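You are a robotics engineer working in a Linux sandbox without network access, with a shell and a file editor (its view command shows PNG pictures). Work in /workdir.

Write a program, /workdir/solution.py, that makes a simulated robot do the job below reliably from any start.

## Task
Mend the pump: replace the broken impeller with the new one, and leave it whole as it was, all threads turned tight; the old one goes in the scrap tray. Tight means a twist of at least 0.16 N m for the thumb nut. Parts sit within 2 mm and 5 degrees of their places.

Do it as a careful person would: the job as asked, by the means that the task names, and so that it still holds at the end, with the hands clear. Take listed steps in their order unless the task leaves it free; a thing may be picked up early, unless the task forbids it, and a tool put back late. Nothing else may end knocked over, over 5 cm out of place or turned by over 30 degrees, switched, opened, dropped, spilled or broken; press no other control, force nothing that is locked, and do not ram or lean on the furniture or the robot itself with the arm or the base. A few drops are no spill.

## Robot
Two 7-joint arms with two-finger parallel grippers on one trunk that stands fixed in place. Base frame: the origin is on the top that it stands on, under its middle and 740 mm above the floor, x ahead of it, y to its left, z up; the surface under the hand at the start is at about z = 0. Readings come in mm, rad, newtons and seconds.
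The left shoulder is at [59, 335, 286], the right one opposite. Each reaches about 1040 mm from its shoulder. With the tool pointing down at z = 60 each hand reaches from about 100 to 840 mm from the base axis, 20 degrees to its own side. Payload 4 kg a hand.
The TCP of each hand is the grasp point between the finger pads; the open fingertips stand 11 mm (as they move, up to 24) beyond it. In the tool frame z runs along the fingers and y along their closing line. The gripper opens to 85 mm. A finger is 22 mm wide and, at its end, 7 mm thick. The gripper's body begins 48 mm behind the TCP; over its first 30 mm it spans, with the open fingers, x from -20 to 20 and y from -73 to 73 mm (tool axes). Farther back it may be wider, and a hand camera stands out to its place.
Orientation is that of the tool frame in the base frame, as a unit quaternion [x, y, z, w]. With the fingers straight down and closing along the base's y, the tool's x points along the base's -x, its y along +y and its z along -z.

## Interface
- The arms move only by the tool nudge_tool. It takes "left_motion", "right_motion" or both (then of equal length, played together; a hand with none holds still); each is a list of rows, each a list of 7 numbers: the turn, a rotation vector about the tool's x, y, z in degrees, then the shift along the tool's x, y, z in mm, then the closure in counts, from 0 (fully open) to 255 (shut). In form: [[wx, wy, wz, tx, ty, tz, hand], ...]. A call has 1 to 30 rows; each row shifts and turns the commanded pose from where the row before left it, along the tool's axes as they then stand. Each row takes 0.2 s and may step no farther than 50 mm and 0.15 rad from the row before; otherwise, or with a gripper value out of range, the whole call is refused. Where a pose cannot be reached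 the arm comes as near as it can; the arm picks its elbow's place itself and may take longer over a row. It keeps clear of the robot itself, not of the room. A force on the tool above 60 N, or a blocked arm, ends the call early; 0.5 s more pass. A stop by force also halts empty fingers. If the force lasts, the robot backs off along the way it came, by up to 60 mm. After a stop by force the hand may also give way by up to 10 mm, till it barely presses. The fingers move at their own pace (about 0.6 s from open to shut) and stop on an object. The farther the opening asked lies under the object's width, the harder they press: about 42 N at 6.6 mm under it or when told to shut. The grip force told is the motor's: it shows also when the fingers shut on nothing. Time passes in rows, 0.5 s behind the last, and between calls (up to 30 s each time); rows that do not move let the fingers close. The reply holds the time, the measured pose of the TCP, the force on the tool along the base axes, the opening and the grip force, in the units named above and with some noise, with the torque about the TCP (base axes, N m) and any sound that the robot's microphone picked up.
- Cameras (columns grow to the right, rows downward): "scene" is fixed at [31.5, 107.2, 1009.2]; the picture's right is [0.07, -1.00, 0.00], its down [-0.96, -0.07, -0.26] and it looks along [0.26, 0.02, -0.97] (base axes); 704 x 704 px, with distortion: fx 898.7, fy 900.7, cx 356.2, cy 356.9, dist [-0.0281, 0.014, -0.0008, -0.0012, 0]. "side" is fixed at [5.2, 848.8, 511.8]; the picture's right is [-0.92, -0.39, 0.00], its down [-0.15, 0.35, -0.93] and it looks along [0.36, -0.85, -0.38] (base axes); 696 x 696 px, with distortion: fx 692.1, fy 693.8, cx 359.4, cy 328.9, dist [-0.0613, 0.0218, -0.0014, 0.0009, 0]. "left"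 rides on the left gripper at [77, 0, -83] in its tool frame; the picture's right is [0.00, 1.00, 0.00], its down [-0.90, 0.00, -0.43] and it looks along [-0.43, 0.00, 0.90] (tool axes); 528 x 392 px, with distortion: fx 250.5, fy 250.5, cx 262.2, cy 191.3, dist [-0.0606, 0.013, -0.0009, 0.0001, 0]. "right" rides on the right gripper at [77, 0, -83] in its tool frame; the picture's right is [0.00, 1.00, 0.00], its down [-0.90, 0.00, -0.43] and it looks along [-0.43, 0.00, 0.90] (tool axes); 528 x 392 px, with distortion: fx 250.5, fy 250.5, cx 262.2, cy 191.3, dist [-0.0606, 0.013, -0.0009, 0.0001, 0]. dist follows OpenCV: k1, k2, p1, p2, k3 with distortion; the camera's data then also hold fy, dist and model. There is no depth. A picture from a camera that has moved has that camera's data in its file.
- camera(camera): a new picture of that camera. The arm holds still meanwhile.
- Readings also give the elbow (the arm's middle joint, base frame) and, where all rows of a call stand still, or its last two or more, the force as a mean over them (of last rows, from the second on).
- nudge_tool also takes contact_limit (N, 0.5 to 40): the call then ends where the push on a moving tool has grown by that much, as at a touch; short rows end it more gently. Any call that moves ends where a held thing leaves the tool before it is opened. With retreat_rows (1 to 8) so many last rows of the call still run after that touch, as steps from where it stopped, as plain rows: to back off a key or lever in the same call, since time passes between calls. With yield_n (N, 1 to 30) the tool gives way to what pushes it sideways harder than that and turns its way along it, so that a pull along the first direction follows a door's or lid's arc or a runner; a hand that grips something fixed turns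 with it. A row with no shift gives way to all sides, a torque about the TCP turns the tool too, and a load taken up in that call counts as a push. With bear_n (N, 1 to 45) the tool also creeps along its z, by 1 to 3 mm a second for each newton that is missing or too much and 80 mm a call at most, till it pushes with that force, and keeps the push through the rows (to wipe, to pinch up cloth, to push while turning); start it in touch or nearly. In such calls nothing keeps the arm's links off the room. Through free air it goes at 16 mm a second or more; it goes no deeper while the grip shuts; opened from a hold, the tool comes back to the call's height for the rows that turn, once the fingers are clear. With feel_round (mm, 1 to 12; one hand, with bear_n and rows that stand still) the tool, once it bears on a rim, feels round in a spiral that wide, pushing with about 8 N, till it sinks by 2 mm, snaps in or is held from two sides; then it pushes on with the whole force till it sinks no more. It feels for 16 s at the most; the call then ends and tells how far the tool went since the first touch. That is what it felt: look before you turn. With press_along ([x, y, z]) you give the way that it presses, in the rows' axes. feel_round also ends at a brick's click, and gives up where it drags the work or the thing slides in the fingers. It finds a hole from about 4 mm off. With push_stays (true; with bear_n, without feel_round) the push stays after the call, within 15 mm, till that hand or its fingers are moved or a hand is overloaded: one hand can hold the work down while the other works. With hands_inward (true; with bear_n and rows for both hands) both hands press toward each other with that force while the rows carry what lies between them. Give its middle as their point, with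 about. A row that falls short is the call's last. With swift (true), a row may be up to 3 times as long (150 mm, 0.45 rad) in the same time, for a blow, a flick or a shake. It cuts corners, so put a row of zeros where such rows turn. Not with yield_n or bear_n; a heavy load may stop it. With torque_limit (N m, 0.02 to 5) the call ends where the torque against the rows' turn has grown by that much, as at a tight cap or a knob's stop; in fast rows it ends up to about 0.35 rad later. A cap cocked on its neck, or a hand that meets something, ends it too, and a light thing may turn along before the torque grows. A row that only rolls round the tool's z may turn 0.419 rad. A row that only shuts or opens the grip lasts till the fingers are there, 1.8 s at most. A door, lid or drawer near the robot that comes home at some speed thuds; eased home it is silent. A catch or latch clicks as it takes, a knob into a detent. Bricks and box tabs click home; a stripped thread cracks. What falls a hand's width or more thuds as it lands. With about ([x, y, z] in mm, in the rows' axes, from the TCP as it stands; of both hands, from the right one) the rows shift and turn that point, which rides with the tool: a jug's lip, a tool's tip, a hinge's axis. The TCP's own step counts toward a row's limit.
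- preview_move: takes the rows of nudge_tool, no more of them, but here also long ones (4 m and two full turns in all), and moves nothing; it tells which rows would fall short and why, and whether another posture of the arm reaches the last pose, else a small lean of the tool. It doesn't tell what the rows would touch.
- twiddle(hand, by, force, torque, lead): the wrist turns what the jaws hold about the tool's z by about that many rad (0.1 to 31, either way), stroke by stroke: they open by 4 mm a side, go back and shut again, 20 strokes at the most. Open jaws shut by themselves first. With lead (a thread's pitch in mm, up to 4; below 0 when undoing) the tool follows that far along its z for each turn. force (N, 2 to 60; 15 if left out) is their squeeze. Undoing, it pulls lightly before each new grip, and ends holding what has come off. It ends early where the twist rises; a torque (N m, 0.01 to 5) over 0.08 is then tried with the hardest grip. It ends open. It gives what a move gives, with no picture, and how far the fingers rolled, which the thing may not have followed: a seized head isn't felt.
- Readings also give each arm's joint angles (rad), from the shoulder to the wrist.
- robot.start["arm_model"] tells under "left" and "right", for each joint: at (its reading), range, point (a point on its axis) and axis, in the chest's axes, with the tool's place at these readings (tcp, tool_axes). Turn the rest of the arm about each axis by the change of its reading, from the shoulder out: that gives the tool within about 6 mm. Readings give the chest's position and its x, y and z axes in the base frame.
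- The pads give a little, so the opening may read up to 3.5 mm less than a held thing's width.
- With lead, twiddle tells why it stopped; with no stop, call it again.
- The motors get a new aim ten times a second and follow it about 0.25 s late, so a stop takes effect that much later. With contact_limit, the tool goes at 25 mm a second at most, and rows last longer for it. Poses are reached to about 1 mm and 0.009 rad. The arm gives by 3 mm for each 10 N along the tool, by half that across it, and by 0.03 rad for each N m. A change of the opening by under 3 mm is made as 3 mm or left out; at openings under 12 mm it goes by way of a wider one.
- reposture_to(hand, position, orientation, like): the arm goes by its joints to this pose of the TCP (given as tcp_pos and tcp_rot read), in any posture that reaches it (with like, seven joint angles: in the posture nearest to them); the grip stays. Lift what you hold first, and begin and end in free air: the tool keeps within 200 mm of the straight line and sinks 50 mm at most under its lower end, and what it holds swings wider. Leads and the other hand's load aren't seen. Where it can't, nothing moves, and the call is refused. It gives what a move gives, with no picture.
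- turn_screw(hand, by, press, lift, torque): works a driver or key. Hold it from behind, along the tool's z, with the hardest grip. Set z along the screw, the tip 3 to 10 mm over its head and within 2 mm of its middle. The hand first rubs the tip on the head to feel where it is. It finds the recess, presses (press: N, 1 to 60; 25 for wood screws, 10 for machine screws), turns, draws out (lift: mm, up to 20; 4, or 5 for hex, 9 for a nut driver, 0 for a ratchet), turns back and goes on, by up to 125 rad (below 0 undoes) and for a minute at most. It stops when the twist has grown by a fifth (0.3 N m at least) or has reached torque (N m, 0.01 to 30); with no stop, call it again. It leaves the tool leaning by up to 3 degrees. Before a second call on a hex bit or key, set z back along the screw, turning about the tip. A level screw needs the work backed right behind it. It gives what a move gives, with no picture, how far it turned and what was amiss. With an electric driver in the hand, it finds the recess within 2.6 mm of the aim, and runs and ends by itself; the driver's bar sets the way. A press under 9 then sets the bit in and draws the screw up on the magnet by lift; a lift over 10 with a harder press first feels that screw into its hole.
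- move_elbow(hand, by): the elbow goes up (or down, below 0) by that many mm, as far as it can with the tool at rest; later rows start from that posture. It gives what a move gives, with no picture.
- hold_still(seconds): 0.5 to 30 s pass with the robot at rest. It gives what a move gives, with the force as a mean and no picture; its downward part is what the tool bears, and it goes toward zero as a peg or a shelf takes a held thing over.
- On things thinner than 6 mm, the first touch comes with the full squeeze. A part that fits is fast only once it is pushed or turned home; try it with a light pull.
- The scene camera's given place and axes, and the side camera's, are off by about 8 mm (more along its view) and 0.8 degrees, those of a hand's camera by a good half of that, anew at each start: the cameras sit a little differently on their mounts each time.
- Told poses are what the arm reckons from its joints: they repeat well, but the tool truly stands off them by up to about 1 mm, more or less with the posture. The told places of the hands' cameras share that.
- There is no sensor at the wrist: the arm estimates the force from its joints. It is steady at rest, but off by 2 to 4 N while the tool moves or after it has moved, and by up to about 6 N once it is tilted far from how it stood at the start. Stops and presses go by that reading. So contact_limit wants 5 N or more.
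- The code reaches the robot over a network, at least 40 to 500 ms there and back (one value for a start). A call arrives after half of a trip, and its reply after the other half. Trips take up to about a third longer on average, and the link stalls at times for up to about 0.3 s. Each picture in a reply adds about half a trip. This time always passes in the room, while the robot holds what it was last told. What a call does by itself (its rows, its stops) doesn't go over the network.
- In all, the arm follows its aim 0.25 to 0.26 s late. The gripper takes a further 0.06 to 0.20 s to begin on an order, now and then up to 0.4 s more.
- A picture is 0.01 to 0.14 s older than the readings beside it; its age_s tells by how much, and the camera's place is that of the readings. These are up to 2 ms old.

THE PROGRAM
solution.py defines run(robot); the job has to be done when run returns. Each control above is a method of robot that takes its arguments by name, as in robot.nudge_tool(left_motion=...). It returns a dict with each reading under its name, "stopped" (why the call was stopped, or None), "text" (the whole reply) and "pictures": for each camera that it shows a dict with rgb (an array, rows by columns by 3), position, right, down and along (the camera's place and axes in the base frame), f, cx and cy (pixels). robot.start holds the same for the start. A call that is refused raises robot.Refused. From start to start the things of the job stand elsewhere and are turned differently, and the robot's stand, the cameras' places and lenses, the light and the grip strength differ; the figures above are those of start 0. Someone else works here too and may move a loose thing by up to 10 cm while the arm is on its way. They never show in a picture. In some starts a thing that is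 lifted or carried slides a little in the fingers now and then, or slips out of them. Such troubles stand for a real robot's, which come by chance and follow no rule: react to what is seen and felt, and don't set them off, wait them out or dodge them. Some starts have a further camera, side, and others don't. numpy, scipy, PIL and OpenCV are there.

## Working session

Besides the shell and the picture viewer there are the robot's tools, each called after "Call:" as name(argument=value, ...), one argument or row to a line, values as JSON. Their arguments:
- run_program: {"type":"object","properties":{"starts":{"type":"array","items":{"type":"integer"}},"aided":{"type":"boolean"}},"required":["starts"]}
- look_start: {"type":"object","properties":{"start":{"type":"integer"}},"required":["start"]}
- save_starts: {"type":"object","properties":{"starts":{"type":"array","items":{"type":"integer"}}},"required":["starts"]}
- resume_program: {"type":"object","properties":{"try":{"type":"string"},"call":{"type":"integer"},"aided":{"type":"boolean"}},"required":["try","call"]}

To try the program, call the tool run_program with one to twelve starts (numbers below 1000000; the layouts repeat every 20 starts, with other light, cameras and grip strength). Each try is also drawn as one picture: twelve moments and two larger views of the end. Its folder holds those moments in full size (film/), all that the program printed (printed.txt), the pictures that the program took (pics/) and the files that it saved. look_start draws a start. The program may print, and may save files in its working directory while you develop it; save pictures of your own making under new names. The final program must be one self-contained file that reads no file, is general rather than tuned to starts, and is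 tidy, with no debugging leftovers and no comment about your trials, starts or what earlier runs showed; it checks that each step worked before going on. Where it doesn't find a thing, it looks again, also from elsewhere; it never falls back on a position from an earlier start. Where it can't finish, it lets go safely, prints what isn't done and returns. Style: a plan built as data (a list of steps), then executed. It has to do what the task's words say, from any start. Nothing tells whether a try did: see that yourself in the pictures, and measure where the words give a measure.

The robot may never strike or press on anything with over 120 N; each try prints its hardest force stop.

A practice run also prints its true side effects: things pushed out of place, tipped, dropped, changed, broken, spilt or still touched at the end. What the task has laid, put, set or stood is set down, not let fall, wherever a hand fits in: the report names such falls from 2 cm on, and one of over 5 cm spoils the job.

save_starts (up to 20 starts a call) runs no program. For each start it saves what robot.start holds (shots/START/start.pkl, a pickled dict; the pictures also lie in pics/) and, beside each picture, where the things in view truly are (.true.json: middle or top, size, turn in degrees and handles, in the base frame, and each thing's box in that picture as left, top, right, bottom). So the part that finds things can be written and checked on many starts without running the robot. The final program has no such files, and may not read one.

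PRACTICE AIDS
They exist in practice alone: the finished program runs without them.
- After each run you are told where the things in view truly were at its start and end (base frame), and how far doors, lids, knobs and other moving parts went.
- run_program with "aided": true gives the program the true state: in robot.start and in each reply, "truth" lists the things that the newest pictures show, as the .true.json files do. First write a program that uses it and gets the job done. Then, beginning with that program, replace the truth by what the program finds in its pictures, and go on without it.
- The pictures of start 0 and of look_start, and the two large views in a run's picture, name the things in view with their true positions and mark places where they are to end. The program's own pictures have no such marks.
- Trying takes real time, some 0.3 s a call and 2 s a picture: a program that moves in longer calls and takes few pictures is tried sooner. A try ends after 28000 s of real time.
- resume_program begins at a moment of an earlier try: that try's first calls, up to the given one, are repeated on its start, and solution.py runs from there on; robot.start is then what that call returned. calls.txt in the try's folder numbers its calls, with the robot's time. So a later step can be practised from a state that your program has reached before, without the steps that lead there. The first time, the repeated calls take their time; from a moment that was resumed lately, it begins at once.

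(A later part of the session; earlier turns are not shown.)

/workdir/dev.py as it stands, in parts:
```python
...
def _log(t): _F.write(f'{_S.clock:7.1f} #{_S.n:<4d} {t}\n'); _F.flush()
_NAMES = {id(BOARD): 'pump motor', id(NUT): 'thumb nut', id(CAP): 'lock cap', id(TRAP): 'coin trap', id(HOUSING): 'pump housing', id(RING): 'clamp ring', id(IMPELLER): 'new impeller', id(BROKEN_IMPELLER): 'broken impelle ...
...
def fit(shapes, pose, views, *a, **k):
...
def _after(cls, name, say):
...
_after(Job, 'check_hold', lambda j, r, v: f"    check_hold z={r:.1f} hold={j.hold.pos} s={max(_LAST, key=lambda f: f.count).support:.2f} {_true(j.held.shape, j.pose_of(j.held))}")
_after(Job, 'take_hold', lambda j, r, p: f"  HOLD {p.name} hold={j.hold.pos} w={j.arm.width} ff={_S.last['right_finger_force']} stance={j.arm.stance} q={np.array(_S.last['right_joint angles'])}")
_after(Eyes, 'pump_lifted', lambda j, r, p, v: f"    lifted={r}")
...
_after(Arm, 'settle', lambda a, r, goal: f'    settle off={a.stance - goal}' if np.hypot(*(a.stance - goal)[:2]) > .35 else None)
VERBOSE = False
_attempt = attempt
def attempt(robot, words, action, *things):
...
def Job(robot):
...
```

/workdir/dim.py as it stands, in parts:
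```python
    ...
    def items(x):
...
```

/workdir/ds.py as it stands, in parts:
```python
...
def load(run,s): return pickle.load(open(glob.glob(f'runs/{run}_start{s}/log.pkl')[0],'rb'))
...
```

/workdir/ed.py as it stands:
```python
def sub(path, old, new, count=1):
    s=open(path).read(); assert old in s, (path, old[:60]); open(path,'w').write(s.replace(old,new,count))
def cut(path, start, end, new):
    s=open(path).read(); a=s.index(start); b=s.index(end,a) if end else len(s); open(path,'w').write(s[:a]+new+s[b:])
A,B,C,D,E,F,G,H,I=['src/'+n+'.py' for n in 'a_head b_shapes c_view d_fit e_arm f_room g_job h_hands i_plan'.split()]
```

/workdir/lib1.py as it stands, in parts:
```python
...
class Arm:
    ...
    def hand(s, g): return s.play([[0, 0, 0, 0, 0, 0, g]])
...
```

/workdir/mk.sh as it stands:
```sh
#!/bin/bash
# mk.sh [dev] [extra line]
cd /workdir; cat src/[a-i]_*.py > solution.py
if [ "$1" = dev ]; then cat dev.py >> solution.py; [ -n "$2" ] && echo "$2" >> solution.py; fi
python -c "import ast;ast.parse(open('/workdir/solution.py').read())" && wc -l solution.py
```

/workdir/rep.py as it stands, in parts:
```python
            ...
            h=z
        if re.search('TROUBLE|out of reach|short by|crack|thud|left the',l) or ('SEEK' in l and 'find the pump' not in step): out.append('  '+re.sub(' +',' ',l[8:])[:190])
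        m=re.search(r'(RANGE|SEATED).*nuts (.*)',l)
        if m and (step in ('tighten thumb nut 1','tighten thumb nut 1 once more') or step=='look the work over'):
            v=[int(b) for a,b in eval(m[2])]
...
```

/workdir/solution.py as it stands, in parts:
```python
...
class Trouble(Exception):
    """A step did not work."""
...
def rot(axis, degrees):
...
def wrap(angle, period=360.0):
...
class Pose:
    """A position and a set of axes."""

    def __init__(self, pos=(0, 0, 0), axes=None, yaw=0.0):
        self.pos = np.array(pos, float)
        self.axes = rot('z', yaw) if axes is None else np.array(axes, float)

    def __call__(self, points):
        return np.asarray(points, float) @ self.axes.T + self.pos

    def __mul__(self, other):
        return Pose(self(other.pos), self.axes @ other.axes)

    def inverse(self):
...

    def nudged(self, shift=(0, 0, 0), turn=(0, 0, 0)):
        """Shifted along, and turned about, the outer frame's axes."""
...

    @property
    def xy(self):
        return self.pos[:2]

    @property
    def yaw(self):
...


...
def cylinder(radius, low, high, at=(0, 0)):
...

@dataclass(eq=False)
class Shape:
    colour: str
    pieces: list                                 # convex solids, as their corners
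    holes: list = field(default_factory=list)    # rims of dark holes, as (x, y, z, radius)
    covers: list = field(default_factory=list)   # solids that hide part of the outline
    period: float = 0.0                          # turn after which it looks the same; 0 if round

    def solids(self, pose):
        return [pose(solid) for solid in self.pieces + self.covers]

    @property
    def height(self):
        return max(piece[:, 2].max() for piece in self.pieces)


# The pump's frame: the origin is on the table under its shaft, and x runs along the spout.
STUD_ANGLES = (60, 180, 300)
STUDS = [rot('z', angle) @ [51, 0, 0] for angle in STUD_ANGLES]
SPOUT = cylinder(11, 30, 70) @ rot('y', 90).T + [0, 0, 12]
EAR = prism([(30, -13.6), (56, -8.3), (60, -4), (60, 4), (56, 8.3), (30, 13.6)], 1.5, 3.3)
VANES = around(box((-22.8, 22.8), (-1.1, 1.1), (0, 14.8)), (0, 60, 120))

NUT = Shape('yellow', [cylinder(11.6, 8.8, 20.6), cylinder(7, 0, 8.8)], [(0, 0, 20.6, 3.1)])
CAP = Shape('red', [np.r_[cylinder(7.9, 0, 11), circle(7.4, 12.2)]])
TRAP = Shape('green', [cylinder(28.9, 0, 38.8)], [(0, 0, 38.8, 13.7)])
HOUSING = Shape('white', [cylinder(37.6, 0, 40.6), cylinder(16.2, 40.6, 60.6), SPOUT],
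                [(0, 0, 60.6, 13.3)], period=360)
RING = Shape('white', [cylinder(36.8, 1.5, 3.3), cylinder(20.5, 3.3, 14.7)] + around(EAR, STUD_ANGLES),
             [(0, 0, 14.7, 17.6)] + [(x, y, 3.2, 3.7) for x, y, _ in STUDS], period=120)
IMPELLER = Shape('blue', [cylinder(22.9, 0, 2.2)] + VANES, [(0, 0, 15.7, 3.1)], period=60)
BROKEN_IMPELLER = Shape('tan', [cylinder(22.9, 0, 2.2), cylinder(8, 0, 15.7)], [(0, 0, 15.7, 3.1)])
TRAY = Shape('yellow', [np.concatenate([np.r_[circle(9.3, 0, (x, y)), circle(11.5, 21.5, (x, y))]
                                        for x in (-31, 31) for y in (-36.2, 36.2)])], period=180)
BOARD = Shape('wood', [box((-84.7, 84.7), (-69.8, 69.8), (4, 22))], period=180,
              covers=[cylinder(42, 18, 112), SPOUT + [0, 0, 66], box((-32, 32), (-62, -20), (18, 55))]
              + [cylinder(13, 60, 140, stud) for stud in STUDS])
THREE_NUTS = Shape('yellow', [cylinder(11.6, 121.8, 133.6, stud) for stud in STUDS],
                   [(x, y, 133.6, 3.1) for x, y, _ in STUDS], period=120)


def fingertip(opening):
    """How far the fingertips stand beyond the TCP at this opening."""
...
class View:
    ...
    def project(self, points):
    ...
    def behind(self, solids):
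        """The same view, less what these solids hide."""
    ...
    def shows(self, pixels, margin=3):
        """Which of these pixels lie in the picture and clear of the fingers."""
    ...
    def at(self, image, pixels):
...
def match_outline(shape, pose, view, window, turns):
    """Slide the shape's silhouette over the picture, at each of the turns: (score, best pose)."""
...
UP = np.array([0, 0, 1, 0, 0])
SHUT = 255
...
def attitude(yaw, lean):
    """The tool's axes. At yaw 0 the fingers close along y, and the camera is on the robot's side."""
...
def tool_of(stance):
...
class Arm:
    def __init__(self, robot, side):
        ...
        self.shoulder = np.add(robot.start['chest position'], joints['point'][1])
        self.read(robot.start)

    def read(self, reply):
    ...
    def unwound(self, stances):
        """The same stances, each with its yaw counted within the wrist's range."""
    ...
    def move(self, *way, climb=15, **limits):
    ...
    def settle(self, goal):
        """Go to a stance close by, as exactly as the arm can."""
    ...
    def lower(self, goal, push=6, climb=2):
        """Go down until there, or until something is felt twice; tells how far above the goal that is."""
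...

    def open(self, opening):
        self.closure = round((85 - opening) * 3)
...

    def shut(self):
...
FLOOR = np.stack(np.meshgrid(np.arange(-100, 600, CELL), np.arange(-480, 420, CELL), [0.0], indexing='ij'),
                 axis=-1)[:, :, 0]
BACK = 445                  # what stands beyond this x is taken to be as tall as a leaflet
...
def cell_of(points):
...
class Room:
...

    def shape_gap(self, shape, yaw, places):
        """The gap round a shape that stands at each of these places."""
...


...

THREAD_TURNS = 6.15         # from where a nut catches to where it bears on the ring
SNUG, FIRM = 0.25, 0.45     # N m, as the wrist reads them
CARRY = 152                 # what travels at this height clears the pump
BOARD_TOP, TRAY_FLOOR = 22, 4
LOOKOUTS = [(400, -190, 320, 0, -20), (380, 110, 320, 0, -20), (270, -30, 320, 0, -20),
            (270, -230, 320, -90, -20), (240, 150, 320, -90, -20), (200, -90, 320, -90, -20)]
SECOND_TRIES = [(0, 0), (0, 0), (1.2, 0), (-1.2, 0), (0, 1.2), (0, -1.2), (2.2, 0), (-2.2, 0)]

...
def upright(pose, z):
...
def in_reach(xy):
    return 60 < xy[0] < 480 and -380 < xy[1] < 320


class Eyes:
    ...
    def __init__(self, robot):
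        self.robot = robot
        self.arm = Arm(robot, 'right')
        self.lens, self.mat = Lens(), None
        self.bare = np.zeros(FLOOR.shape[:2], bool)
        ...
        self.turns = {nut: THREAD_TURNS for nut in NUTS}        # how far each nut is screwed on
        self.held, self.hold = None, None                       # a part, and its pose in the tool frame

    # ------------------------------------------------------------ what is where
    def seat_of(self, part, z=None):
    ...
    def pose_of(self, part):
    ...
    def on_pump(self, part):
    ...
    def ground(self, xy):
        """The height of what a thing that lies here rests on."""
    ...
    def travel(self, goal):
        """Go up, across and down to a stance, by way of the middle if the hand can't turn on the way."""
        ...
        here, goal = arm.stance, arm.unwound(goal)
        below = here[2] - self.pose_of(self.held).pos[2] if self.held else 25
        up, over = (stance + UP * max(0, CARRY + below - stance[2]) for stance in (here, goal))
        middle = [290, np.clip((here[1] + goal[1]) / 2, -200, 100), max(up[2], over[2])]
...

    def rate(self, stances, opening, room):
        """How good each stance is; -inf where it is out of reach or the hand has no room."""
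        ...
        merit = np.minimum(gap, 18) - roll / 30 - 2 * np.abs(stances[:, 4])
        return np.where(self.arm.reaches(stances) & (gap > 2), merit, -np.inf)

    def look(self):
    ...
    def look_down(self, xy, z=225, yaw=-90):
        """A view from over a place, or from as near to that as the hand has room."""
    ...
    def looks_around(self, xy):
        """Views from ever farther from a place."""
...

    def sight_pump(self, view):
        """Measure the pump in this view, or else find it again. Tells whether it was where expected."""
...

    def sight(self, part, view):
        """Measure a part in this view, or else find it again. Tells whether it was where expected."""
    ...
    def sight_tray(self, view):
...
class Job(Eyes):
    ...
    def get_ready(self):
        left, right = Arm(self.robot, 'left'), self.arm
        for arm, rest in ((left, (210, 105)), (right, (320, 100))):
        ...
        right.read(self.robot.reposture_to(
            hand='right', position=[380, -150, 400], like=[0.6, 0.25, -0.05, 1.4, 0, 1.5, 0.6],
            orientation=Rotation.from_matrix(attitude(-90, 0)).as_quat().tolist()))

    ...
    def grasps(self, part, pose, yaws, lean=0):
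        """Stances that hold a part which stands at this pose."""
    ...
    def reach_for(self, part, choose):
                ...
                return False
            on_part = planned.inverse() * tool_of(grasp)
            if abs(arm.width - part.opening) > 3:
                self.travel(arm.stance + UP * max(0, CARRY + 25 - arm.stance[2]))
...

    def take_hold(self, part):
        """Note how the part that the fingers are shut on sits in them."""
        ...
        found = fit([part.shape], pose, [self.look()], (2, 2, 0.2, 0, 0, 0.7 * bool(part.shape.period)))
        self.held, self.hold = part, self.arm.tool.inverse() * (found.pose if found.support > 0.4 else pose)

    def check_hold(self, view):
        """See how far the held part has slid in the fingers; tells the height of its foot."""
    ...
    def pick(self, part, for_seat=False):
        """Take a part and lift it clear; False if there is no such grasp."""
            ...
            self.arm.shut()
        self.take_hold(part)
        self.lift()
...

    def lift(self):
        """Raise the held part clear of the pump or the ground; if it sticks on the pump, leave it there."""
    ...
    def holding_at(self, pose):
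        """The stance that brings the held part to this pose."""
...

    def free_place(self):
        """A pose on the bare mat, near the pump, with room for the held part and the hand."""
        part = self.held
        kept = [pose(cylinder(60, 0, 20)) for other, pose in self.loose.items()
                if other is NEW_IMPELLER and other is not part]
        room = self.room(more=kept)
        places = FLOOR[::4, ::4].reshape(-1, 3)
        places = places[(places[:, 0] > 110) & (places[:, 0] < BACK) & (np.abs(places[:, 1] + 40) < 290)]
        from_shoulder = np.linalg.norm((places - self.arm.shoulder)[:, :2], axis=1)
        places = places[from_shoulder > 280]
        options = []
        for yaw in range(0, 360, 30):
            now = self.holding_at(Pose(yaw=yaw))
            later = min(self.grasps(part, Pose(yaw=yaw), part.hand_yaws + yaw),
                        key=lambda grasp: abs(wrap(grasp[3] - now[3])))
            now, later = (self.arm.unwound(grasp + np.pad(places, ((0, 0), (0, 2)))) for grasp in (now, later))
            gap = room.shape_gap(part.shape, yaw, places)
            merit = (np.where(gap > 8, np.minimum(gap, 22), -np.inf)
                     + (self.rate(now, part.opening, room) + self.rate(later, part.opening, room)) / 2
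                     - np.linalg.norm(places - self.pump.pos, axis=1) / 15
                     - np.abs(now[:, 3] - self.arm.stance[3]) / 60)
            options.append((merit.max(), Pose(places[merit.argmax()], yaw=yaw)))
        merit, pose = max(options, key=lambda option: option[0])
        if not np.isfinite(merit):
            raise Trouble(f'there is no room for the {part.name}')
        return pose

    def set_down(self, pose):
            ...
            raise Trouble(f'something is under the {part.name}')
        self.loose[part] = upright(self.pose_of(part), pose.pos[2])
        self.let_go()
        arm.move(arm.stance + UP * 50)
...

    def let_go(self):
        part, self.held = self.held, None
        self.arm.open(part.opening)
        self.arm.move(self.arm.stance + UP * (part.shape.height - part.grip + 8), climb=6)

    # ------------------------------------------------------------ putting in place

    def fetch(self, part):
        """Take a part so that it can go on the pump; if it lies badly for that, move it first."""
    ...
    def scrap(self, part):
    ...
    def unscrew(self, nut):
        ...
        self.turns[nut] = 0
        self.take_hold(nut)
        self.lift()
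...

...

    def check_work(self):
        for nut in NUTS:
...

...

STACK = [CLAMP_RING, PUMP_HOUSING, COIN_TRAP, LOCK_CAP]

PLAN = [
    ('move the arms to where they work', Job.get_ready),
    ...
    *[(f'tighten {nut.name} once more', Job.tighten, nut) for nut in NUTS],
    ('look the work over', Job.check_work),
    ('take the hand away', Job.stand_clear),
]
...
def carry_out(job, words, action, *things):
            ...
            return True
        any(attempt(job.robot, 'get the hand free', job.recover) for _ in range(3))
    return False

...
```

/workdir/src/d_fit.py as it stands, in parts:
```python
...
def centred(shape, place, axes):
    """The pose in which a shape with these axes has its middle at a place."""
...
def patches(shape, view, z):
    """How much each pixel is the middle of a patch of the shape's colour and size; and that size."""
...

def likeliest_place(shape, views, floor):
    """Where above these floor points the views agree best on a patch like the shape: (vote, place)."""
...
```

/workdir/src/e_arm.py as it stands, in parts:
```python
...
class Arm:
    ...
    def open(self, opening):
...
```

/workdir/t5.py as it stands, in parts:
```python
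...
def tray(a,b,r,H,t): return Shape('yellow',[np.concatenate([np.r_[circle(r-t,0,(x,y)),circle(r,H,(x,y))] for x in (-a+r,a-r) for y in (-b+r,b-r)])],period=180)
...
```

View /workdir/v/d2.png

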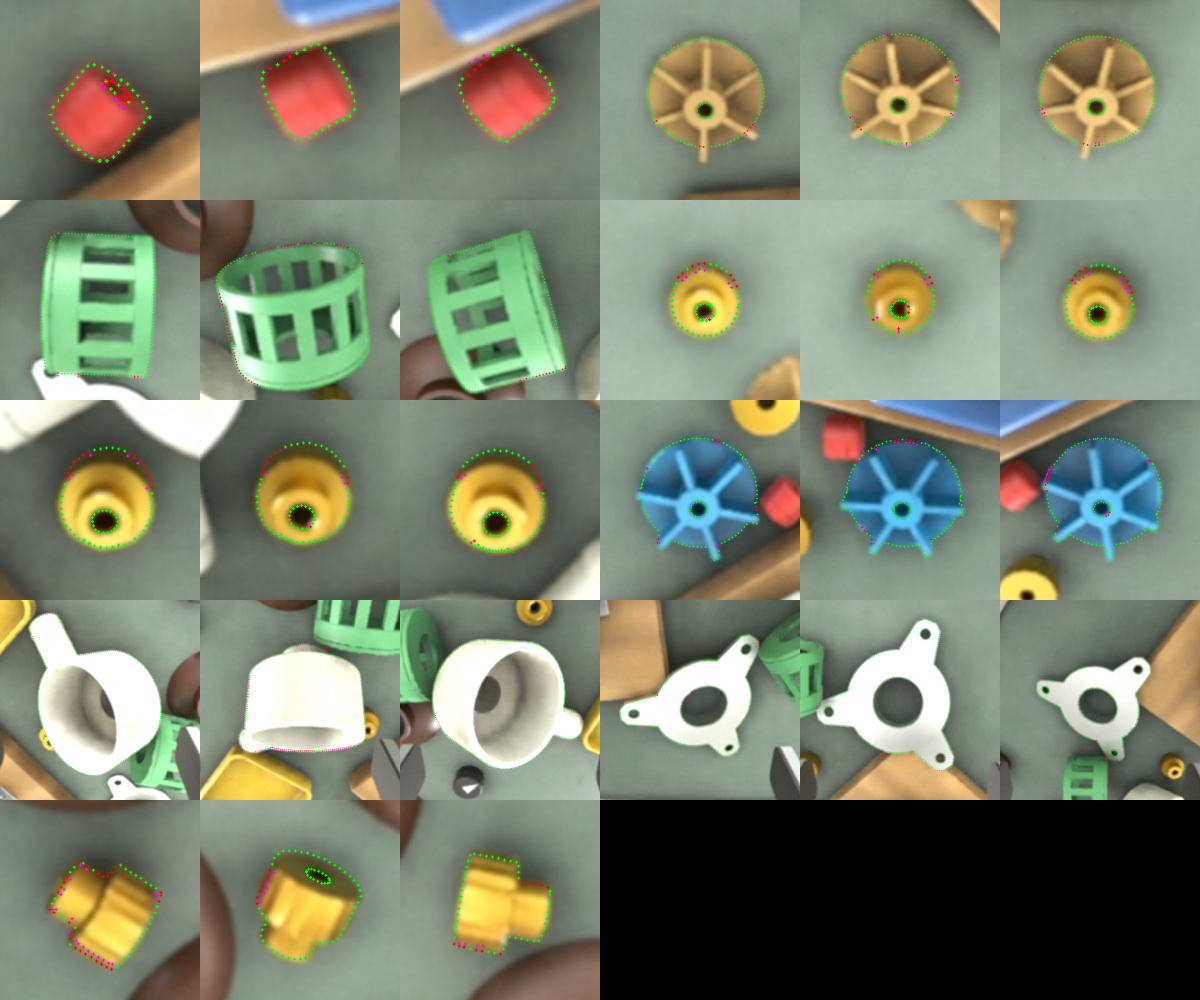

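```bash
cd /workdir && python - <<'E'
import pickle,glob,numpy as np
for f in sorted(glob.glob('shots/*/start.pkl'))[:40:3]:
    s=pickle.load(open(f,'rb')); print(f[6:-10],np.round(s['left_tcp_pos']),np.round(s['left_tcp_rot'],2),s['left_joint angles'][6],np.round(s['right_tcp_pos']),s['right_joint angles'][6],np.round(s['chest position']))
E
grep -A22 "== put on the new impeller" runs/029_start141/trace.txt | cut -c1-170 | tail -12
```

```text
0 [403. 221. 322.] [0. 1. 0. 0.] 2.717 [367. -85. 349.] 2.403 [  0.  -0. 286.]
11 [460.   1. 385.] [0. 1. 0. 0.] 2.402 [ 374. -451.  347.] -2.74 [  0.  -0. 286.]
131 [543. -21. 319.] [ 0.  1. -0.  0.] 2.534 [ 392. -446.  336.] -2.353 [  0.  -0. 286.]
151 [458. -40. 396.] [0. 1. 0. 0.] 2.412 [ 465. -529.  308.] -2.461 [  0.   0. 286.]
18 [460.   0. 395.] [0. 1. 0. 0.] 2.403 [ 427. -460.  358.] -2.571 [ -0.  -0. 286.]
21 [364.  94. 355.] [0. 1. 0. 0.] 2.431 [ 412. -204.  357.] 2.428 [  0.  -0. 286.]
24 [543.  25. 319.] [0. 1. 0. 0.] 2.487 [ 438. -448.  302.] -2.499 [  0.   0. 286.]
27 [539.  72. 298.] [0. 1. 0. 0.] 2.47 [ 460. -290.  361.] 2.475 [ -0.  -0. 286.]
3 [454.  70. 381.] [0. 1. 0. 0.] 2.452 [ 438. -449.  365.] -2.562 [  0.  -0. 286.]
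32 [444. 117. 318.] [ 0.  1.  0. -0.] 2.398 [ 472. -270.  339.] 2.416 [ -0.  -0. 286.]
35 [368.  78. 356.] [ 0.  1. -0.  0.] 2.402 [ 468. -410.  354.] -2.468 [  0.  -0. 286.]
38 [459.  25. 376.] [0. 1. 0. 0.] 2.466 [ 497. -466.  302.] -2.454 [ -0.  -0. 286.]
40 [410. 208. 360.] [0. 1. 0. 0.] 2.309 [453. -75. 376.] 2.478 [  0.   0. 286.]
7 [453.  80. 293.] [0. 1. 0. 0.] 2.412 [ 372. -271.  320.] 2.257 [  0.   0. 286.]
  870.6 #390      check_hold z=74.0 hold=[-0.7  0.5 24.3] s=0.80 err=[ 0.6 -0.6] dyaw=-0 z=74 tilt=0
  876.6 #394      sight_pump pump motor s=1.00 n=184 at=[321.6 -49.4   0. ] yaw=-98.3 d=[ 0.3 -0.2  0. ] err=[ 0.6 -0.4] dyaw=-0 z=0 tilt=0
  876.6 #394      above_seat new impeller -0.1 s=0.92 err=[ 0.6 -0.4] dyaw=-0 z=71 tilt=0
  876.6 #394  == put on the lock cap
  883.3 #398      sight lock cap s=1.00 n=35 at=[220.2  69.7   0. ] d=[ 0.3 -0.1  0. ] err=[ 0.2 -0.3] dyaw=-0 z=0 tilt=0
  887.6 #401      sight lock cap NONE err=[88.2 30.7] dyaw=-1 z=0 tilt=0
  887.6 #401    SEEK the lock cap -> [131.9  38.2   0. ] err=[-0.1 -0.8] dyaw=89 z=0 tilt=0
  893.4 #403      sight lock cap s=1.00 n=35 at=[132.1  38.3   0. ] d=[0.2 0.1 0. ] err=[ 0.1 -0.7] dyaw=-1 z=0 tilt=0
  897.6 #406      sight lock cap s=1.00 n=54 at=[132.2  38.1   0. ] d=[ 0.1 -0.2  0. ] err=[ 0.2 -0.9] dyaw=-1 z=0 tilt=0
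  902.8 #410      take_hold lock cap s=1.00 n=27 at=[132.4  38.2  -0. ] yaw=-90.1 d=[ 0.2  0.1 -0. ] err=[0.4 0.2] dyaw=-1 z=0 tilt=0
  902.8 #410    HOLD lock cap hold=[ 0.2  0.2 25.8] w=15.6 ff=37.7 stance=[ 132.2   38.2   25.8 -135.3    0.1] q=[ 1.2  0.7 -0.2  2.1  0.3  0.4 -0.9]
  908.7 #413      check_hold z=152.0 hold=[ 0.2  0.2 25.8] s=1.00 err=[ 0.8 -0.6] dyaw=-1 z=152 tilt=1
```

```bash
cd /workdir && python - <<'E'
from ed import *
import re
# ---- shapes
cut(B,"    @property\n    def height(self):","# The pump's frame",'''    def span(self, pose):
        """The heights of its lowest and its highest corner at this pose."""
        heights = np.concatenate(self.solids(pose))[:, 2]
        return heights.min(), heights.max()


''')
# ---- fitting
cut(D,"def likeliest_place(",None,'''def likeliest_place(shape, views, floor, odds):
    """Where above these floor points the views agree best on a patch like the shape: (vote, place)."""
    maps = [patches(shape, view, 30)[0] for view in views]
    best = 0, None
    for z in range(8, 130, 6):
        places = floor + (0, 0, z)
        pixels = [view.project(places) for view in views]
        seen = np.array([view.shows(spots) for view, spots in zip(views, pixels)])
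        votes = np.array([view.at(image, spots) for view, image, spots in zip(views, maps, pixels)]) * seen
        vote = odds * votes.sum(axis=0) / (seen.sum(axis=0) + 1) * (seen.sum(axis=0) > 1)
        best = max(best, (vote.max(), places[vote.argmax()]), key=lambda option: option[0])
    return best


def fit_any_way(shape, place, views):
    """The best fit of a shape with its middle near a place, whichever way it lies."""
    spins = np.arange(0, shape.period or 1, 15)
    matches = []
    for way in chain(product([0], (0, 180), spins), product(range(0, 360, 30), (45, 90, 135), spins[::3])):
        pose = centred(shape, place, Rotation.from_euler('ZYZ', way, degrees=True).as_matrix())
        scores, poses = zip(*(match_outline(shape, pose, view, 15, [0]) for view in views))
        matches.append((sum(scores), Pose(np.mean([found.pos for found in poses], axis=0), pose.axes)))
    matches.sort(key=lambda match: -match[0])
    fits = [fit([shape], pose, views, (10,) * 6, (8, 5, 3, 2)) for _, pose in matches[:38]]
    return max(fits, key=lambda found: found.count * found.support ** 2)


''')
# ---- arm
sub(E,"        self.read(robot.start)\n","        self.rest = np.r_[self.shoulder[:2] + (210, 105 * self.outward), 410, 120 * self.outward, 0]\n        self.read(robot.start)\n")
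sub(E,"    def open(self, opening):",'''    def draw_back(self):
        """Draw the open hand back along its fingers, and take it to its rest."""
        self.move(self.stance - 70 * np.r_[self.tool.axes[:, 2], 0, 0], self.rest, climb=25)

    def open(self, opening):''')
# ---- room
cut(F,"    def shape_gap(",None,'''    def solids_gap(self, solids, shifts):
        """The gap round these solids if they stand on the floor, for each shift of them."""
        middles = np.array([solid.mean(axis=0) * (1, 1, 0) for solid in solids])
        radii = [np.linalg.norm((solid - middle)[:, :2], axis=1).max() for solid, middle in zip(solids, middles)]
        return self.gap(shifts[:, None] + middles, np.array(radii))


''')
sub(B,"THREE_NUTS =","BARE_PUMP = Shape('wood', BOARD.pieces + [cylinder(42, 18, 66), BOARD.covers[2]]\n                  + [cylinder(5, 60, 126, stud) for stud in STUDS])\nTHREE_NUTS =")
# ---- parts
cut(G,"@dataclass(eq=False)\nclass Part:","THREAD_TURNS =",'''@dataclass
class Grip:
    width: float        # of the part, where the fingers take it
    opening: float      # of the fingers round it
    tips: float         # how far the fingertips stand from the part's foot
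    jaws: tuple = tuple(range(0, 180, 15))   # directions across the part in which the fingers may close
    aside: float = 0    # how far to the left of that line they stand

    @property
    def hand_yaws(self):
        return np.add.outer(self.jaws, (90, 270)).ravel()


@dataclass(eq=False)
class Part:
    name: str
    shape: Shape
    seat: tuple         # its foot's place in the pump's frame
    mouth: float        # the height of its foot from which the pump guides it
    grip: Grip          # from its top
    foot_grip: Grip     # from its foot, should it have tumbled
    key: float = 15     # it fits again after this turn
    push: float = 6     # newtons that seat it
    slack: float = 2.2  # it has gone in if it comes this near to its seat


NUTS = [Part(f'thumb nut {number}', NUT, (x, y, 113), 121, Grip(24, 33, 5), Grip(14, 28, 7.5), slack=1.2)
        for number, (x, y, _) in enumerate(STUDS, 1)]
CLAMP_RING = Part('clamp ring', RING, (0, 0, 109), 127, Grip(41, 52, 4.8),
                  Grip(74, 85, 7, jaws=(90, 210, 330), aside=6.5), key=360)
PUMP_HOUSING = Part('housing', HOUSING, (0, 0, 66), 105, Grip(33, 44, 45),
                    Grip(75, 85, 38, jaws=(60, 90, 120)), key=360)
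COIN_TRAP = Part('coin trap', TRAP, (0, 0, 66), 100, Grip(58, 68, 22, jaws=(30, 90, 150)),
                 Grip(58, 70, 20), key=360)
LOCK_CAP = Part('lock cap', CAP, (0, 0, 87), 96, Grip(16, 27, 1.3), Grip(16, 27, 5.5), push=18)
OLD_IMPELLER = Part('broken impeller', BROKEN_IMPELLER, (0, 0, 71), 96, Grip(46, 52, 6.5, jaws=(120,)),
                    Grip(46, 58, 5))
NEW_IMPELLER = Part('new impeller', IMPELLER, (0, 0, 71), 96, Grip(46, 52, 3, jaws=(0, 60, 120)),
                    Grip(46, 58, 5), key=60, slack=9)
STACK = [CLAMP_RING, PUMP_HOUSING, COIN_TRAP, LOCK_CAP]
PARTS = [*NUTS, *STACK, OLD_IMPELLER, NEW_IMPELLER]

''')
sub(I,"STACK = [CLAMP_RING, PUMP_HOUSING, COIN_TRAP, LOCK_CAP]\n\n","")
sub(G,"SECOND_TRIES =","MEETING, MEETING_YAW = (400, -150, 410), 80     # where the hands meet, and the way from right to left\nSECOND_TRIES =")
sub(G,"    return 60 < xy[0] < 480 and -380 < xy[1] < 320\n","    return (np.abs(xy - np.array([270, -30])) < (210, 350)).all(axis=-1)\n")
sub(G,"        self.arm = Arm(robot, 'right')\n","        self.left, self.right = Arm(robot, 'left'), Arm(robot, 'right')\n        self.arm = self.right                                   # the one at work\n")
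sub(G,"        self.held, self.hold = None, None                       # a part, and its pose in the tool frame\n","        self.held = self.grip = self.hold = None                # a part, its grip, its pose in the tool frame\n")
sub(G,"        below = here[2] - self.pose_of(self.held).pos[2] if self.held else 25\n","        below = here[2] - self.held.shape.span(self.pose_of(self.held))[0] if self.held else 25\n")
sub(G,"def rate(self, stances, opening, room):","def rate(self, stances, opening, room, margin=2):")
sub(G,"(gap > 2), merit","(gap > margin), merit")
sub(G,"    def sight_pump(self, view):",'''    def likely_places(self, part, alike):
        """Where the middle of a lost part may be: in its seat if it was lost there, or where views suggest."""
        if self.on_pump(part):
            yield self.seat_of(part)(part.shape.middle)
        floor = FLOOR[::2, ::2][in_reach(FLOOR[::2, ::2, :2])]
        last, views = self.loose[part].xy, []
        odds = np.exp(-np.linalg.norm(floor[:, :2] - last, axis=1) / 400) * (1 + self.bare[cell_of(floor)]) / 2
        for view in self.looks_around(last):
            views.append(view.behind(alike))
            vote, place = likeliest_place(part.shape, views, floor, odds)
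            if vote > 0.04:
                yield place
                odds[np.linalg.norm(floor[:, :2] - place[:2], axis=1) < 30] = 0

    def locate(self, part):
        """The pose of a part that may lie any way up, from three close views."""
        things = [(other.shape, self.pose_of(other)) for other in PARTS if other is not part] + [(TRAY, self.tray)]
        alike = [solid for shape, pose in things if shape.colour == part.shape.colour for solid in shape.solids(pose)]
        for place in self.likely_places(part, alike):
            views = [self.look_down(place[:2], place[2] + 95, yaw).behind(alike) for yaw in (-30, -130, -230)]
            found = fit_any_way(part.shape, place, views)
            if found.support > 0.6 and found.count > 60:
                return found.pose
        raise Trouble(f'the {part.name} is not to be seen')

    def sight_pump(self, view):''')
# ---- hands
s=open(H).read()
s=re.sub(r'\b(part|nut)\.grip\b',r'\1.grip.tips',s)
s=re.sub(r'\b(part|nut)\.(width|opening|hand_yaws)\b',r'\1.grip.\2',s)
open(H,'w').write(s)
cut(H,"        left, right = Arm(self.robot, 'left'), self.arm","            hand='right', position","""        middle = np.r_[self.right.shoulder[:2] + (320, 100), 410, self.right.stance[3:]]
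        for arm, goal in ((self.left, self.left.rest), (self.right, middle)):
            arm.move(arm.stance + (goal - arm.stance) * (0.15, 0.15, 0.6, 0, 0), goal, climb=25)
        self.right.read(self.robot.reposture_to(
""")
sub(H,"""            on_part = planned.inverse() * tool_of(grasp)
""","""            on_part, above = planned.inverse() * tool_of(grasp), part.shape.span(Pose())[1] - part.grip.tips
""")
sub(H,"(part.shape.height - part.grip.tips + 10, None)","(above + 10, None)")
sub(H,"(part.shape.height - part.grip.tips + 4)","(above + 4)")
sub(H,"def take_hold(self, part):","def take_hold(self, part, grip):")
sub(H,"        if abs(self.arm.width - part.grip.width) > 4:\n","        if abs(self.arm.width - grip.width) > 4:\n")
sub(H,"        self.held, self.hold = part, self.arm.tool.inverse() * (found.pose if found.support > 0.4 else pose)\n","        self.held, self.grip = part, grip\n        self.hold = self.arm.tool.inverse() * (found.pose if found.support > 0.4 else pose)\n")
sub(H,"self.take_hold(part)","self.take_hold(part, part.grip)")
sub(H,"self.take_hold(nut)","self.take_hold(nut, nut.grip)")
cut(H,"    def free_place(self):","        merit, pose = max(options",'''    def free_place(self):
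        """A pose on the bare mat, near the pump, with room for the held part as it hangs and for the hand."""
        part, opening = self.held, self.grip.opening
        hanging = Pose(axes=self.pose_of(part).axes)
        hanging.pos[2] = max(0, -part.shape.span(hanging)[0])
        kept = [pose(cylinder(60, 0, 20)) for other, pose in self.loose.items()
                if other is NEW_IMPELLER and other is not part]
        room = self.room(more=kept)
        places = FLOOR[::4, ::4].reshape(-1, 3)
        places = places[(places[:, 0] > 110) & (places[:, 0] < BACK) & (np.abs(places[:, 1] + 40) < 290)]
        for arm in (self.left, self.right):
            places = places[np.linalg.norm((places - arm.shoulder)[:, :2], axis=1) > 200 + 80 * (arm is self.right)]
        options = []
        for yaw in range(0, 360, 30):
            pose = Pose(yaw=yaw) * hanging
            now = self.holding_at(pose)
            later = min(self.grasps(part, pose, part.grip.hand_yaws + pose.yaw),
                        key=lambda grasp: abs(wrap(grasp[3] - now[3])))
            now, later = (self.arm.unwound(grasp + np.pad(places, ((0, 0), (0, 2)))) for grasp in (now, later))
            gap = room.solids_gap(part.shape.solids(pose), places)
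            merit = (np.where(gap > 8, np.minimum(gap, 22), -np.inf)
                     + (self.rate(now, opening, room) + self.rate(later, opening, room)) / 2
                     - np.linalg.norm(places - self.pump.pos, axis=1) / 15
                     - np.abs(now[:, 3] - self.arm.stance[3]) / 60)
            options.append((merit.max(), pose.nudged(places[merit.argmax()])))
''')
sub(H,"""        for arm in (self.left, self.right):
            places = places[np.linalg.norm((places - arm.shoulder)[:, :2], axis=1) > 200 + 80 * (arm is self.right)]
""","""        places = places[np.linalg.norm((places - self.right.shoulder)[:, :2], axis=1) > 280]
""")
sub(H,"        self.loose[part] = upright(self.pose_of(part), pose.pos[2])\n","        self.loose[part] = upright(self.pose_of(part), self.ground(pose.xy))\n")
cut(H,"    def let_go(self):","    # ------------------------------------------------------------ putting in place",'''    def let_go(self):
        """Open the fingers and raise them clear of the part."""
        top = self.held.shape.span(self.pose_of(self.held))[1]
        self.held = None
        self.arm.open(self.grip.opening)
        self.arm.move(self.arm.stance + UP * (top + fingertip(self.grip.width) + 8 - self.arm.stance[2]), climb=6)

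''')
cut(H,"    def check_work(self):",None,'''    def check_scrap(self, part):
        self.sight_tray(self.look_down(self.tray.xy))
        self.sight(part, self.look())
        if self.ground(self.loose[part].xy) != TRAY_FLOOR:
            self.scrap(part)

    def stand_clear(self):
        self.travel(LOOKOUTS[2])

    # ------------------------------------------------------------ after trouble

    def recover(self, part=None):
        """Get the hands free, and the part of the step that failed into its seat or onto its foot."""
        self.free_hands()
        if part in self.loose:
            self.stand_up(part)

    def free_hands(self):
        """Put down what is held, or note where it was lost; leave the right hand at work, open and lifted."""
        arm, part = self.arm, self.held
        if part and arm.gripping:
            self.lift()
            pose = self.free_place()
            self.travel(self.holding_at(pose) + UP * 45)
            arm.lower(self.holding_at(pose) - UP * 5, climb=3)
            self.loose[part] = self.pose_of(part)
            self.let_go()
        elif part:
            self.loose[part] = upright(self.pose_of(part), self.ground(self.pose_of(part).xy))
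            self.held = None
        if arm.closure == SHUT:
            arm.open(min(max(arm.width + 8, 30), 85))
        arm.move(arm.stance + UP * max(0, CARRY + 25 - arm.stance[2]), climb=8)
        if arm is self.left:
            self.travel(arm.rest)
            self.arm = self.right

    def stand_up(self, part):
        """Find a part and handle it till it stands upright, on the ground or in its seat."""
        for _ in range(4):
            before = self.loose[part]
            pose = self.loose[part] = self.locate(part)
            if pose.axes[2, 2] > np.cos(np.radians(6)):
                if abs(pose.pos[2] - self.ground(pose.xy)) < 2.5:
                    yaw = pose.yaw if part.shape.period else before.yaw + 45    # for a grasp unlike the last
                    self.loose[part] = Pose([*pose.xy, self.ground(pose.xy)], yaw=yaw)
                    return
                if self.sight_pump(self.look()) and self.in_seat(part, pose):
                    del self.loose[part]
                    return
            self.gather(part)
            _, skew, along = self.hold.axes[:, 2]
            if along > 0 and abs(skew) < 0.11:
                self.hand_over()
            self.free_hands()
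        raise Trouble(f'the {part.name} does not come to stand')

    def in_seat(self, part, pose):
        seat = self.seat_of(part)
        turned = part.shape.period and abs(wrap(pose.yaw - seat.yaw, part.shape.period))
        return np.linalg.norm(pose.pos - seat.pos) < 3 and turned < 2.5

    def gather(self, part):
        """Take a part as it lies: by its top if that is up, else by its foot."""
        arm, pose = self.arm, self.loose[part]
        axis = pose.axes[:, 2]
        grip, inward = (part.grip, -1) if axis[2] > 0.7 else (part.foot_grip, 1)
        lines = [pose.axes @ rot('z', jaw)[:, 0] for jaw in grip.jaws]
        if abs(axis[2]) < 0.87:
            lines = [np.cross(axis, (0, 0, 1))]
        stances, skews = [], []
        for line, turn, lean in product(lines, (90, 270), range(-30, 31, 5)):
            yaw = np.degrees(np.arctan2(line[1], line[0])) + turn
            side, closing, along = attitude(yaw, lean).T
            if inward * along @ axis > 0.22:
                z = grip.tips + grip.width / 2 * abs(closing @ axis) - inward * 11 * abs(side @ axis)
                tips = pose([0, 0, z]) + grip.aside * np.cross(axis, line) + 4.5 * (along - (along @ axis) * axis)
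                stances.append([*tips - fingertip(grip.width) * along, yaw, lean])
                skews.append(abs(closing @ axis))
        stances = arm.unwound(stances)
        others = [solid for other in PARTS if other is not part for solid in other.shape.solids(self.pose_of(other))]
        room = self.room(less=[pose, self.pump], more=BARE_PUMP.solids(self.pump) + others)
        merit = self.rate(stances, grip.opening, room, margin=-3) - 40 * np.array(skews) + 1.7 * np.abs(stances[:, 4])
        if not np.isfinite(merit).any():
            raise Trouble(f'the hand cannot get at the {part.name}')
        grasp = stances[merit.argmax()]
        above = grasp + UP * (part.shape.span(pose)[1] + fingertip(grip.width) + 10 - grasp[2])
        arm.open(grip.opening)
        self.travel(above + UP * 30)
        arm.settle(above)
        arm.lower(grasp)
        arm.shut()
        self.take_hold(part, grip)
        self.lift()

    def hand_over(self):
        """Pass a part that the right hand has by its foot to the left, which turns it upright."""
        part, left, right = self.held, self.left, self.right
        side, _, along = self.hold.axes[:, 2]
        slant = np.degrees(np.arctan2(side, along))
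        yaw, lean = (MEETING_YAW - 180, slant - 90) if slant > -30 else (MEETING_YAW - 360, slant + 90)
        self.travel([*MEETING, yaw, right.stance[4]])
        self.check_hold(self.look())
        right.move(np.r_[MEETING, yaw, lean])
        pose = self.pose_of(part)
        axis = pose.axes[:, 2]
        tips = max(part.grip.tips, part.foot_grip.tips + 2)
        grasp = np.r_[pose([0, 0, tips + fingertip(part.grip.width)]),
                      np.degrees([np.arctan2(axis[1], axis[0]) + np.pi, np.arccos(axis[2])])]
        ready, near = (grasp + gap * np.r_[axis, 0, 0] for gap in (70, 22))
        left.open(min(part.grip.width + 14, 85))
        try:
            left.move(np.r_[ready[:3], 230, 0], ready)
            left.settle(near)
            left.move(grasp, contact_limit=8)
            left.shut()
        except Trouble:
            left.open(part.grip.opening)
            left.draw_back()
            raise
        right.open(self.grip.opening)
        self.arm, self.grip, self.hold = left, part.grip, left.tool.inverse() * pose
        right.draw_back()
        left.move(np.r_[left.stance[:3], 200, 0])


''')
sub(I,"    ('look the work over', Job.check_work),\n","    *[(f'see that {nut.name} sits in its place', Job.check_seat, nut) for nut in NUTS],\n    ('see that the broken impeller is in the tray', Job.check_scrap, OLD_IMPELLER),\n")
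sub(I,"job.recover) for","job.recover, *things) for")
# ---- tracer
sub('dev.py',"_after(Job, 'take_hold', lambda j, r, p:","_after(Job, 'take_hold', lambda j, r, p, g:")
sub('dev.py',"VERBOSE = False\n",'''_fit_any_way = fit_any_way
def _tilt(p): return np.degrees(np.arccos(np.clip(p.axes[2, 2], -1, 1)))
def fit_any_way(shape, place, views):
    f = _fit_any_way(shape, place, views); _log(f"  ANYWAY {_NAMES[id(shape)]} place={place} s={f.support:.2f} n={f.count} at={f.pose.pos} tilt={_tilt(f.pose):.0f} yaw={f.pose.yaw:.0f} low={shape.span(f.pose)[0]:.1f} TRUE {[(t['centre'], t['tilt']) for t in _S.truth if t['name'] == _NAMES[id(shape)] and 'centre' in t]}"); return f
_likeliest_place = likeliest_place
def likeliest_place(*a):
    r = _likeliest_place(*a); _log(f'    vote {r[0]:.3f} {r[1]} views={len(a[1])}'); return r
_db = Arm.draw_back
def _draw_back(a):
    o = _S.last; _log(f"  HANDOVER {a.side} back: L {_J.left.stance} w={_J.left.width} q={np.array(o['left_joint angles'])} F={np.array(o['left_contact_force'])} R {_J.right.stance} q={np.array(o['right_joint angles'])} hold={_J.hold.pos}")
    if VERBOSE: _J.look()
    _db(a)
Arm.draw_back = _draw_back
VERBOSE = False
''')
sub('rep.py',"or step=='look the work over'","or step.startswith('see that thumb nut 1')")
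sub('rep.py',"'TROUBLE|out of","'ANYWAY|HANDOVER|DROP|TROUBLE|out of")
E
grep -n "\.height" src/*.py dev.py; cat > e19.py <<'E'
import random
random.seed()
def _drop(j, part, lean):
    if part in _DONE: return
    _DONE.append(part)
    arm = j.arm
    if not j.pick(part): return
    room = j.room()
    P = FLOOR[::4, ::4].reshape(-1, 3); P = P[(P[:, 0] > 190) & (P[:, 0] < 400) & (P[:, 1] > -190) & (P[:, 1] < 200)]
    gap = room.gap(P[:, None], np.array([0.])); xy = P[(np.minimum(gap, 70) + 25 * np.random.rand(len(P))).argmax(), :2]
    yaw = -95 + random.uniform(-15, 15)
    j.travel([*xy, 230, yaw, 0])
    arm.move(np.r_[xy, 215 if lean < -90 else 170, yaw, lean], climb=25)
    j.loose[part] = Pose([*xy, 0]); j.held = None; arm.open(85); j.robot.hold_still(seconds=2)
    arm.move(np.r_[xy, 260, yaw, 0], climb=25)
    _log(f"DROP {part.name} lean {lean} from {xy}")
    raise Trouble('dropped')
_DONE = []; VERBOSE = True
PLAN = [('take off the lock cap', _drop, CLAMP_RING, -115)] + [(p.name, _drop, p, l) for p, l in ((LOCK_CAP, -120), (NUTS[0], -120), (NUTS[1], -40), (PUMP_HOUSING, -80), (COIN_TRAP, -125), (NEW_IMPELLER, -100), (OLD_IMPELLER, -100))]
E
./mk.sh dev "RESUME='/workdir/runs/022_start116/state_0305.pkl'"; cat e19.py >> solution.py; python -m pyflakes solution.py 2>&1 | head
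```

```text
1647 solution.py
python3.13: No module named pyflakes
```

Call:
resume_program(
  try="022_start116",
  call=305,
  aided=true,
)

```text
start 116: the program crashed; ended at 746 s after 17 calls; force stops 0; side effects: dp clamp is still touched; dp base is still touched; picture: runs/032_start116/film.png
truly, at the start (base frame, mm): pump motor middle [309.0, -59.0, 61.0], turned -84.0 degrees; new impeller middle [316.0, -232.0, 8.0], turned -31.0 degrees; coin trap middle [309.0, -59.0, 86.0], turned -84.0 degrees; pump housing middle [311.0, -75.0, 97.0], turned -84.0 degrees; clamp ring middle [308.0, -47.0, 116.0], turned -84.0 degrees; lock cap middle [309.0, -59.0, 94.0], turned -84.0 degrees; thumb nut middle [356.0, -80.0, 123.0], turned -84.0 degrees; thumb nut middle [304.0, -8.0, 123.0], turned -84.0 degrees; thumb nut middle [268.0, -88.0, 123.0], turned -84.0 degrees; broken impeller middle [309.0, -59.0, 79.0], turned -84.0 degrees; scrap tray top [147.0, 62.0, 4.0], turned -75.0 degrees; prize wheel leaflet middle [675.0, -187.0, 133.0], turned 0.0 degrees; pump leaflet middle [589.0, 140.0, 133.0], turned -90.0 degrees; crown middle [415.0, 190.0, 9.0], turned -90.0 degrees; wheel stand middle [531.0, -410.0, 50.0], turned 0.0 degrees; small tier middle [310.0, 195.0, 12.0], turned -90.0 degrees
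truly, at the end (base frame, mm): pump motor middle [311.0, -54.0, 61.0], turned -84.0 degrees; new impeller middle [316.0, -232.0, 8.0], turned -31.0 degrees; coin trap middle [140.0, 160.0, 20.0], turned -60.0 degrees; pump housing middle [241.0, 104.0, 31.0], turned -90.0 degrees; clamp ring middle [378.0, 110.0, 251.0], turned 46.0 degrees; lock cap middle [311.0, -54.0, 94.0], turned -84.0 degrees; thumb nut middle [180.0, -70.0, 11.0], turned 20.0 degrees; thumb nut middle [301.0, 70.0, 11.0], turned 51.0 degrees; thumb nut middle [181.0, -20.0, 11.0], turned 58.0 degrees; broken impeller middle [311.0, -54.0, 79.0], turned -84.0 degrees; scrap tray top [147.0, 62.0, 4.0], turned -75.0 degrees; crown middle [415.0, 190.0, 9.0], turned -90.0 degrees; small tier middle [310.0, 195.0, 12.0], turned -90.0 degrees; pump leaflet middle [589.0, 140.0, 133.0], turned -90.0 degrees; switch knob middle [220.0, 215.0, 9.0], turned -20.0 degrees; large tier middle [400.0, 310.0, 13.0], turned -90.0 degrees
746 Could not take off the lock cap: stopped in row 15 (right hand): the arm was blocked (hand on something outside); the commanded pose is now the measured one
robot 746 s, real 14 s, cpu 1, calls 17, pictures 3
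Traceback (most recent call last):
  File "solution.py", line 1643, in run
    try: _run(_S)
         ~~~~^^^^
  File "solution.py", line 1528, in run
    if not carry_out(job, *step):
           ~~~~~~~~~^^^^^^^^^^^^
  File "solution.py", line 1521, in carry_out
    any(attempt(job.robot, 'get the hand free', job.recover, *things) for _ in range(3))
    ~~~^^^^^^^^^^^^^^^^^^^^^^^^^^^^^^^^^^^^^^^^^^^^^^^^^^^^^^^^^^^^^^^^^^^^^^^^^^^^^^^^^
  File "solution.py", line 1521, in <genexpr>
    any(attempt(job.robot, 'get the hand free', job.recover, *things) for _ in range(3))
        ~~~~~~~^^^^^^^^^^^^^^^^^^^^^^^^^^^^^^^^^^^^^^^^^^^^^^^^^^^^^^
  File "solution.py", line 1623, in attempt
    try: action(*things)
         ~~~~~~^^^^^^^^^
TypeError: Job.recover() takes from 1 to 2 positional arguments but 3 were given
```

```bash
cd /workdir && cat > e19.py <<'E'
import random
random.seed()
def _drop(j, part):
    if part in _DONE: return
    _DONE.append(part); lean = _LEAN[part]
    arm = j.arm
    if not j.pick(part): return
    room = j.room(); opts = []
    P = FLOOR[::4, ::4].reshape(-1, 3); P = P[(P[:, 0] > 190) & (P[:, 0] < 400) & (P[:, 1] > -190) & (P[:, 1] < 200)]
    gap = room.gap(P[:, None], np.array([0.]))
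    for yaw in range(-125, -70, 10):
        line = P[:, None, :2] + np.linspace(0, 330, 12)[:, None] * rot('z', yaw)[:2, 0]
        ok = (np.linalg.norm(line - j.pump.xy, axis=2).min(axis=1) > 115) & (line[:, -1, 0] > 130) & (line[:, -1, 0] < 470) & (np.linalg.norm(line[:, -1] - arm.shoulder[:2], axis=1) > 250)
        m = np.where(ok, np.minimum(gap, 70) + 25 * np.random.rand(len(P)), -1); opts.append((m.max(), yaw, P[m.argmax(), :2]))
    _, yaw, xy = max(opts, key=lambda o: o[0])
    j.travel([*xy, 230, yaw, 0])
    arm.move(np.r_[xy, 235 if lean < -90 else 170, yaw, lean], climb=25)
    j.loose[part] = Pose([*xy, 0]); j.held = None; arm.open(85); j.robot.hold_still(seconds=2)
    arm.move(np.r_[xy, 260, yaw, 0], climb=25)
    _log(f"DROP {part.name} lean {lean} from {xy}")
    raise Trouble('dropped')
_DONE = []; VERBOSE = True
_LEAN = {CLAMP_RING: -115, LOCK_CAP: -115, NUTS[0]: -115, NUTS[1]: -40, PUMP_HOUSING: -80, COIN_TRAP: -120, NEW_IMPELLER: -100, OLD_IMPELLER: -100}
PLAN = [('take off the lock cap', lambda j: None)] + [(p.name, _drop, p) for p in _LEAN]
E
./mk.sh dev "RESUME='/workdir/runs/022_start116/state_0305.pkl'"; cat e19.py >> solution.py
cat > tr.sh <<'E'
#!/bin/bash
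grep -E "== |DROP|TROUBLE|ANYWAY|HANDOVER|HOLD|vote|!|Error|File|lower short" runs/$1/trace.txt | sed -E 's/ +/ /g' | cut -c1-${2:-230}
E
chmod +x tr.sh
```

```text
1647 solution.py
```

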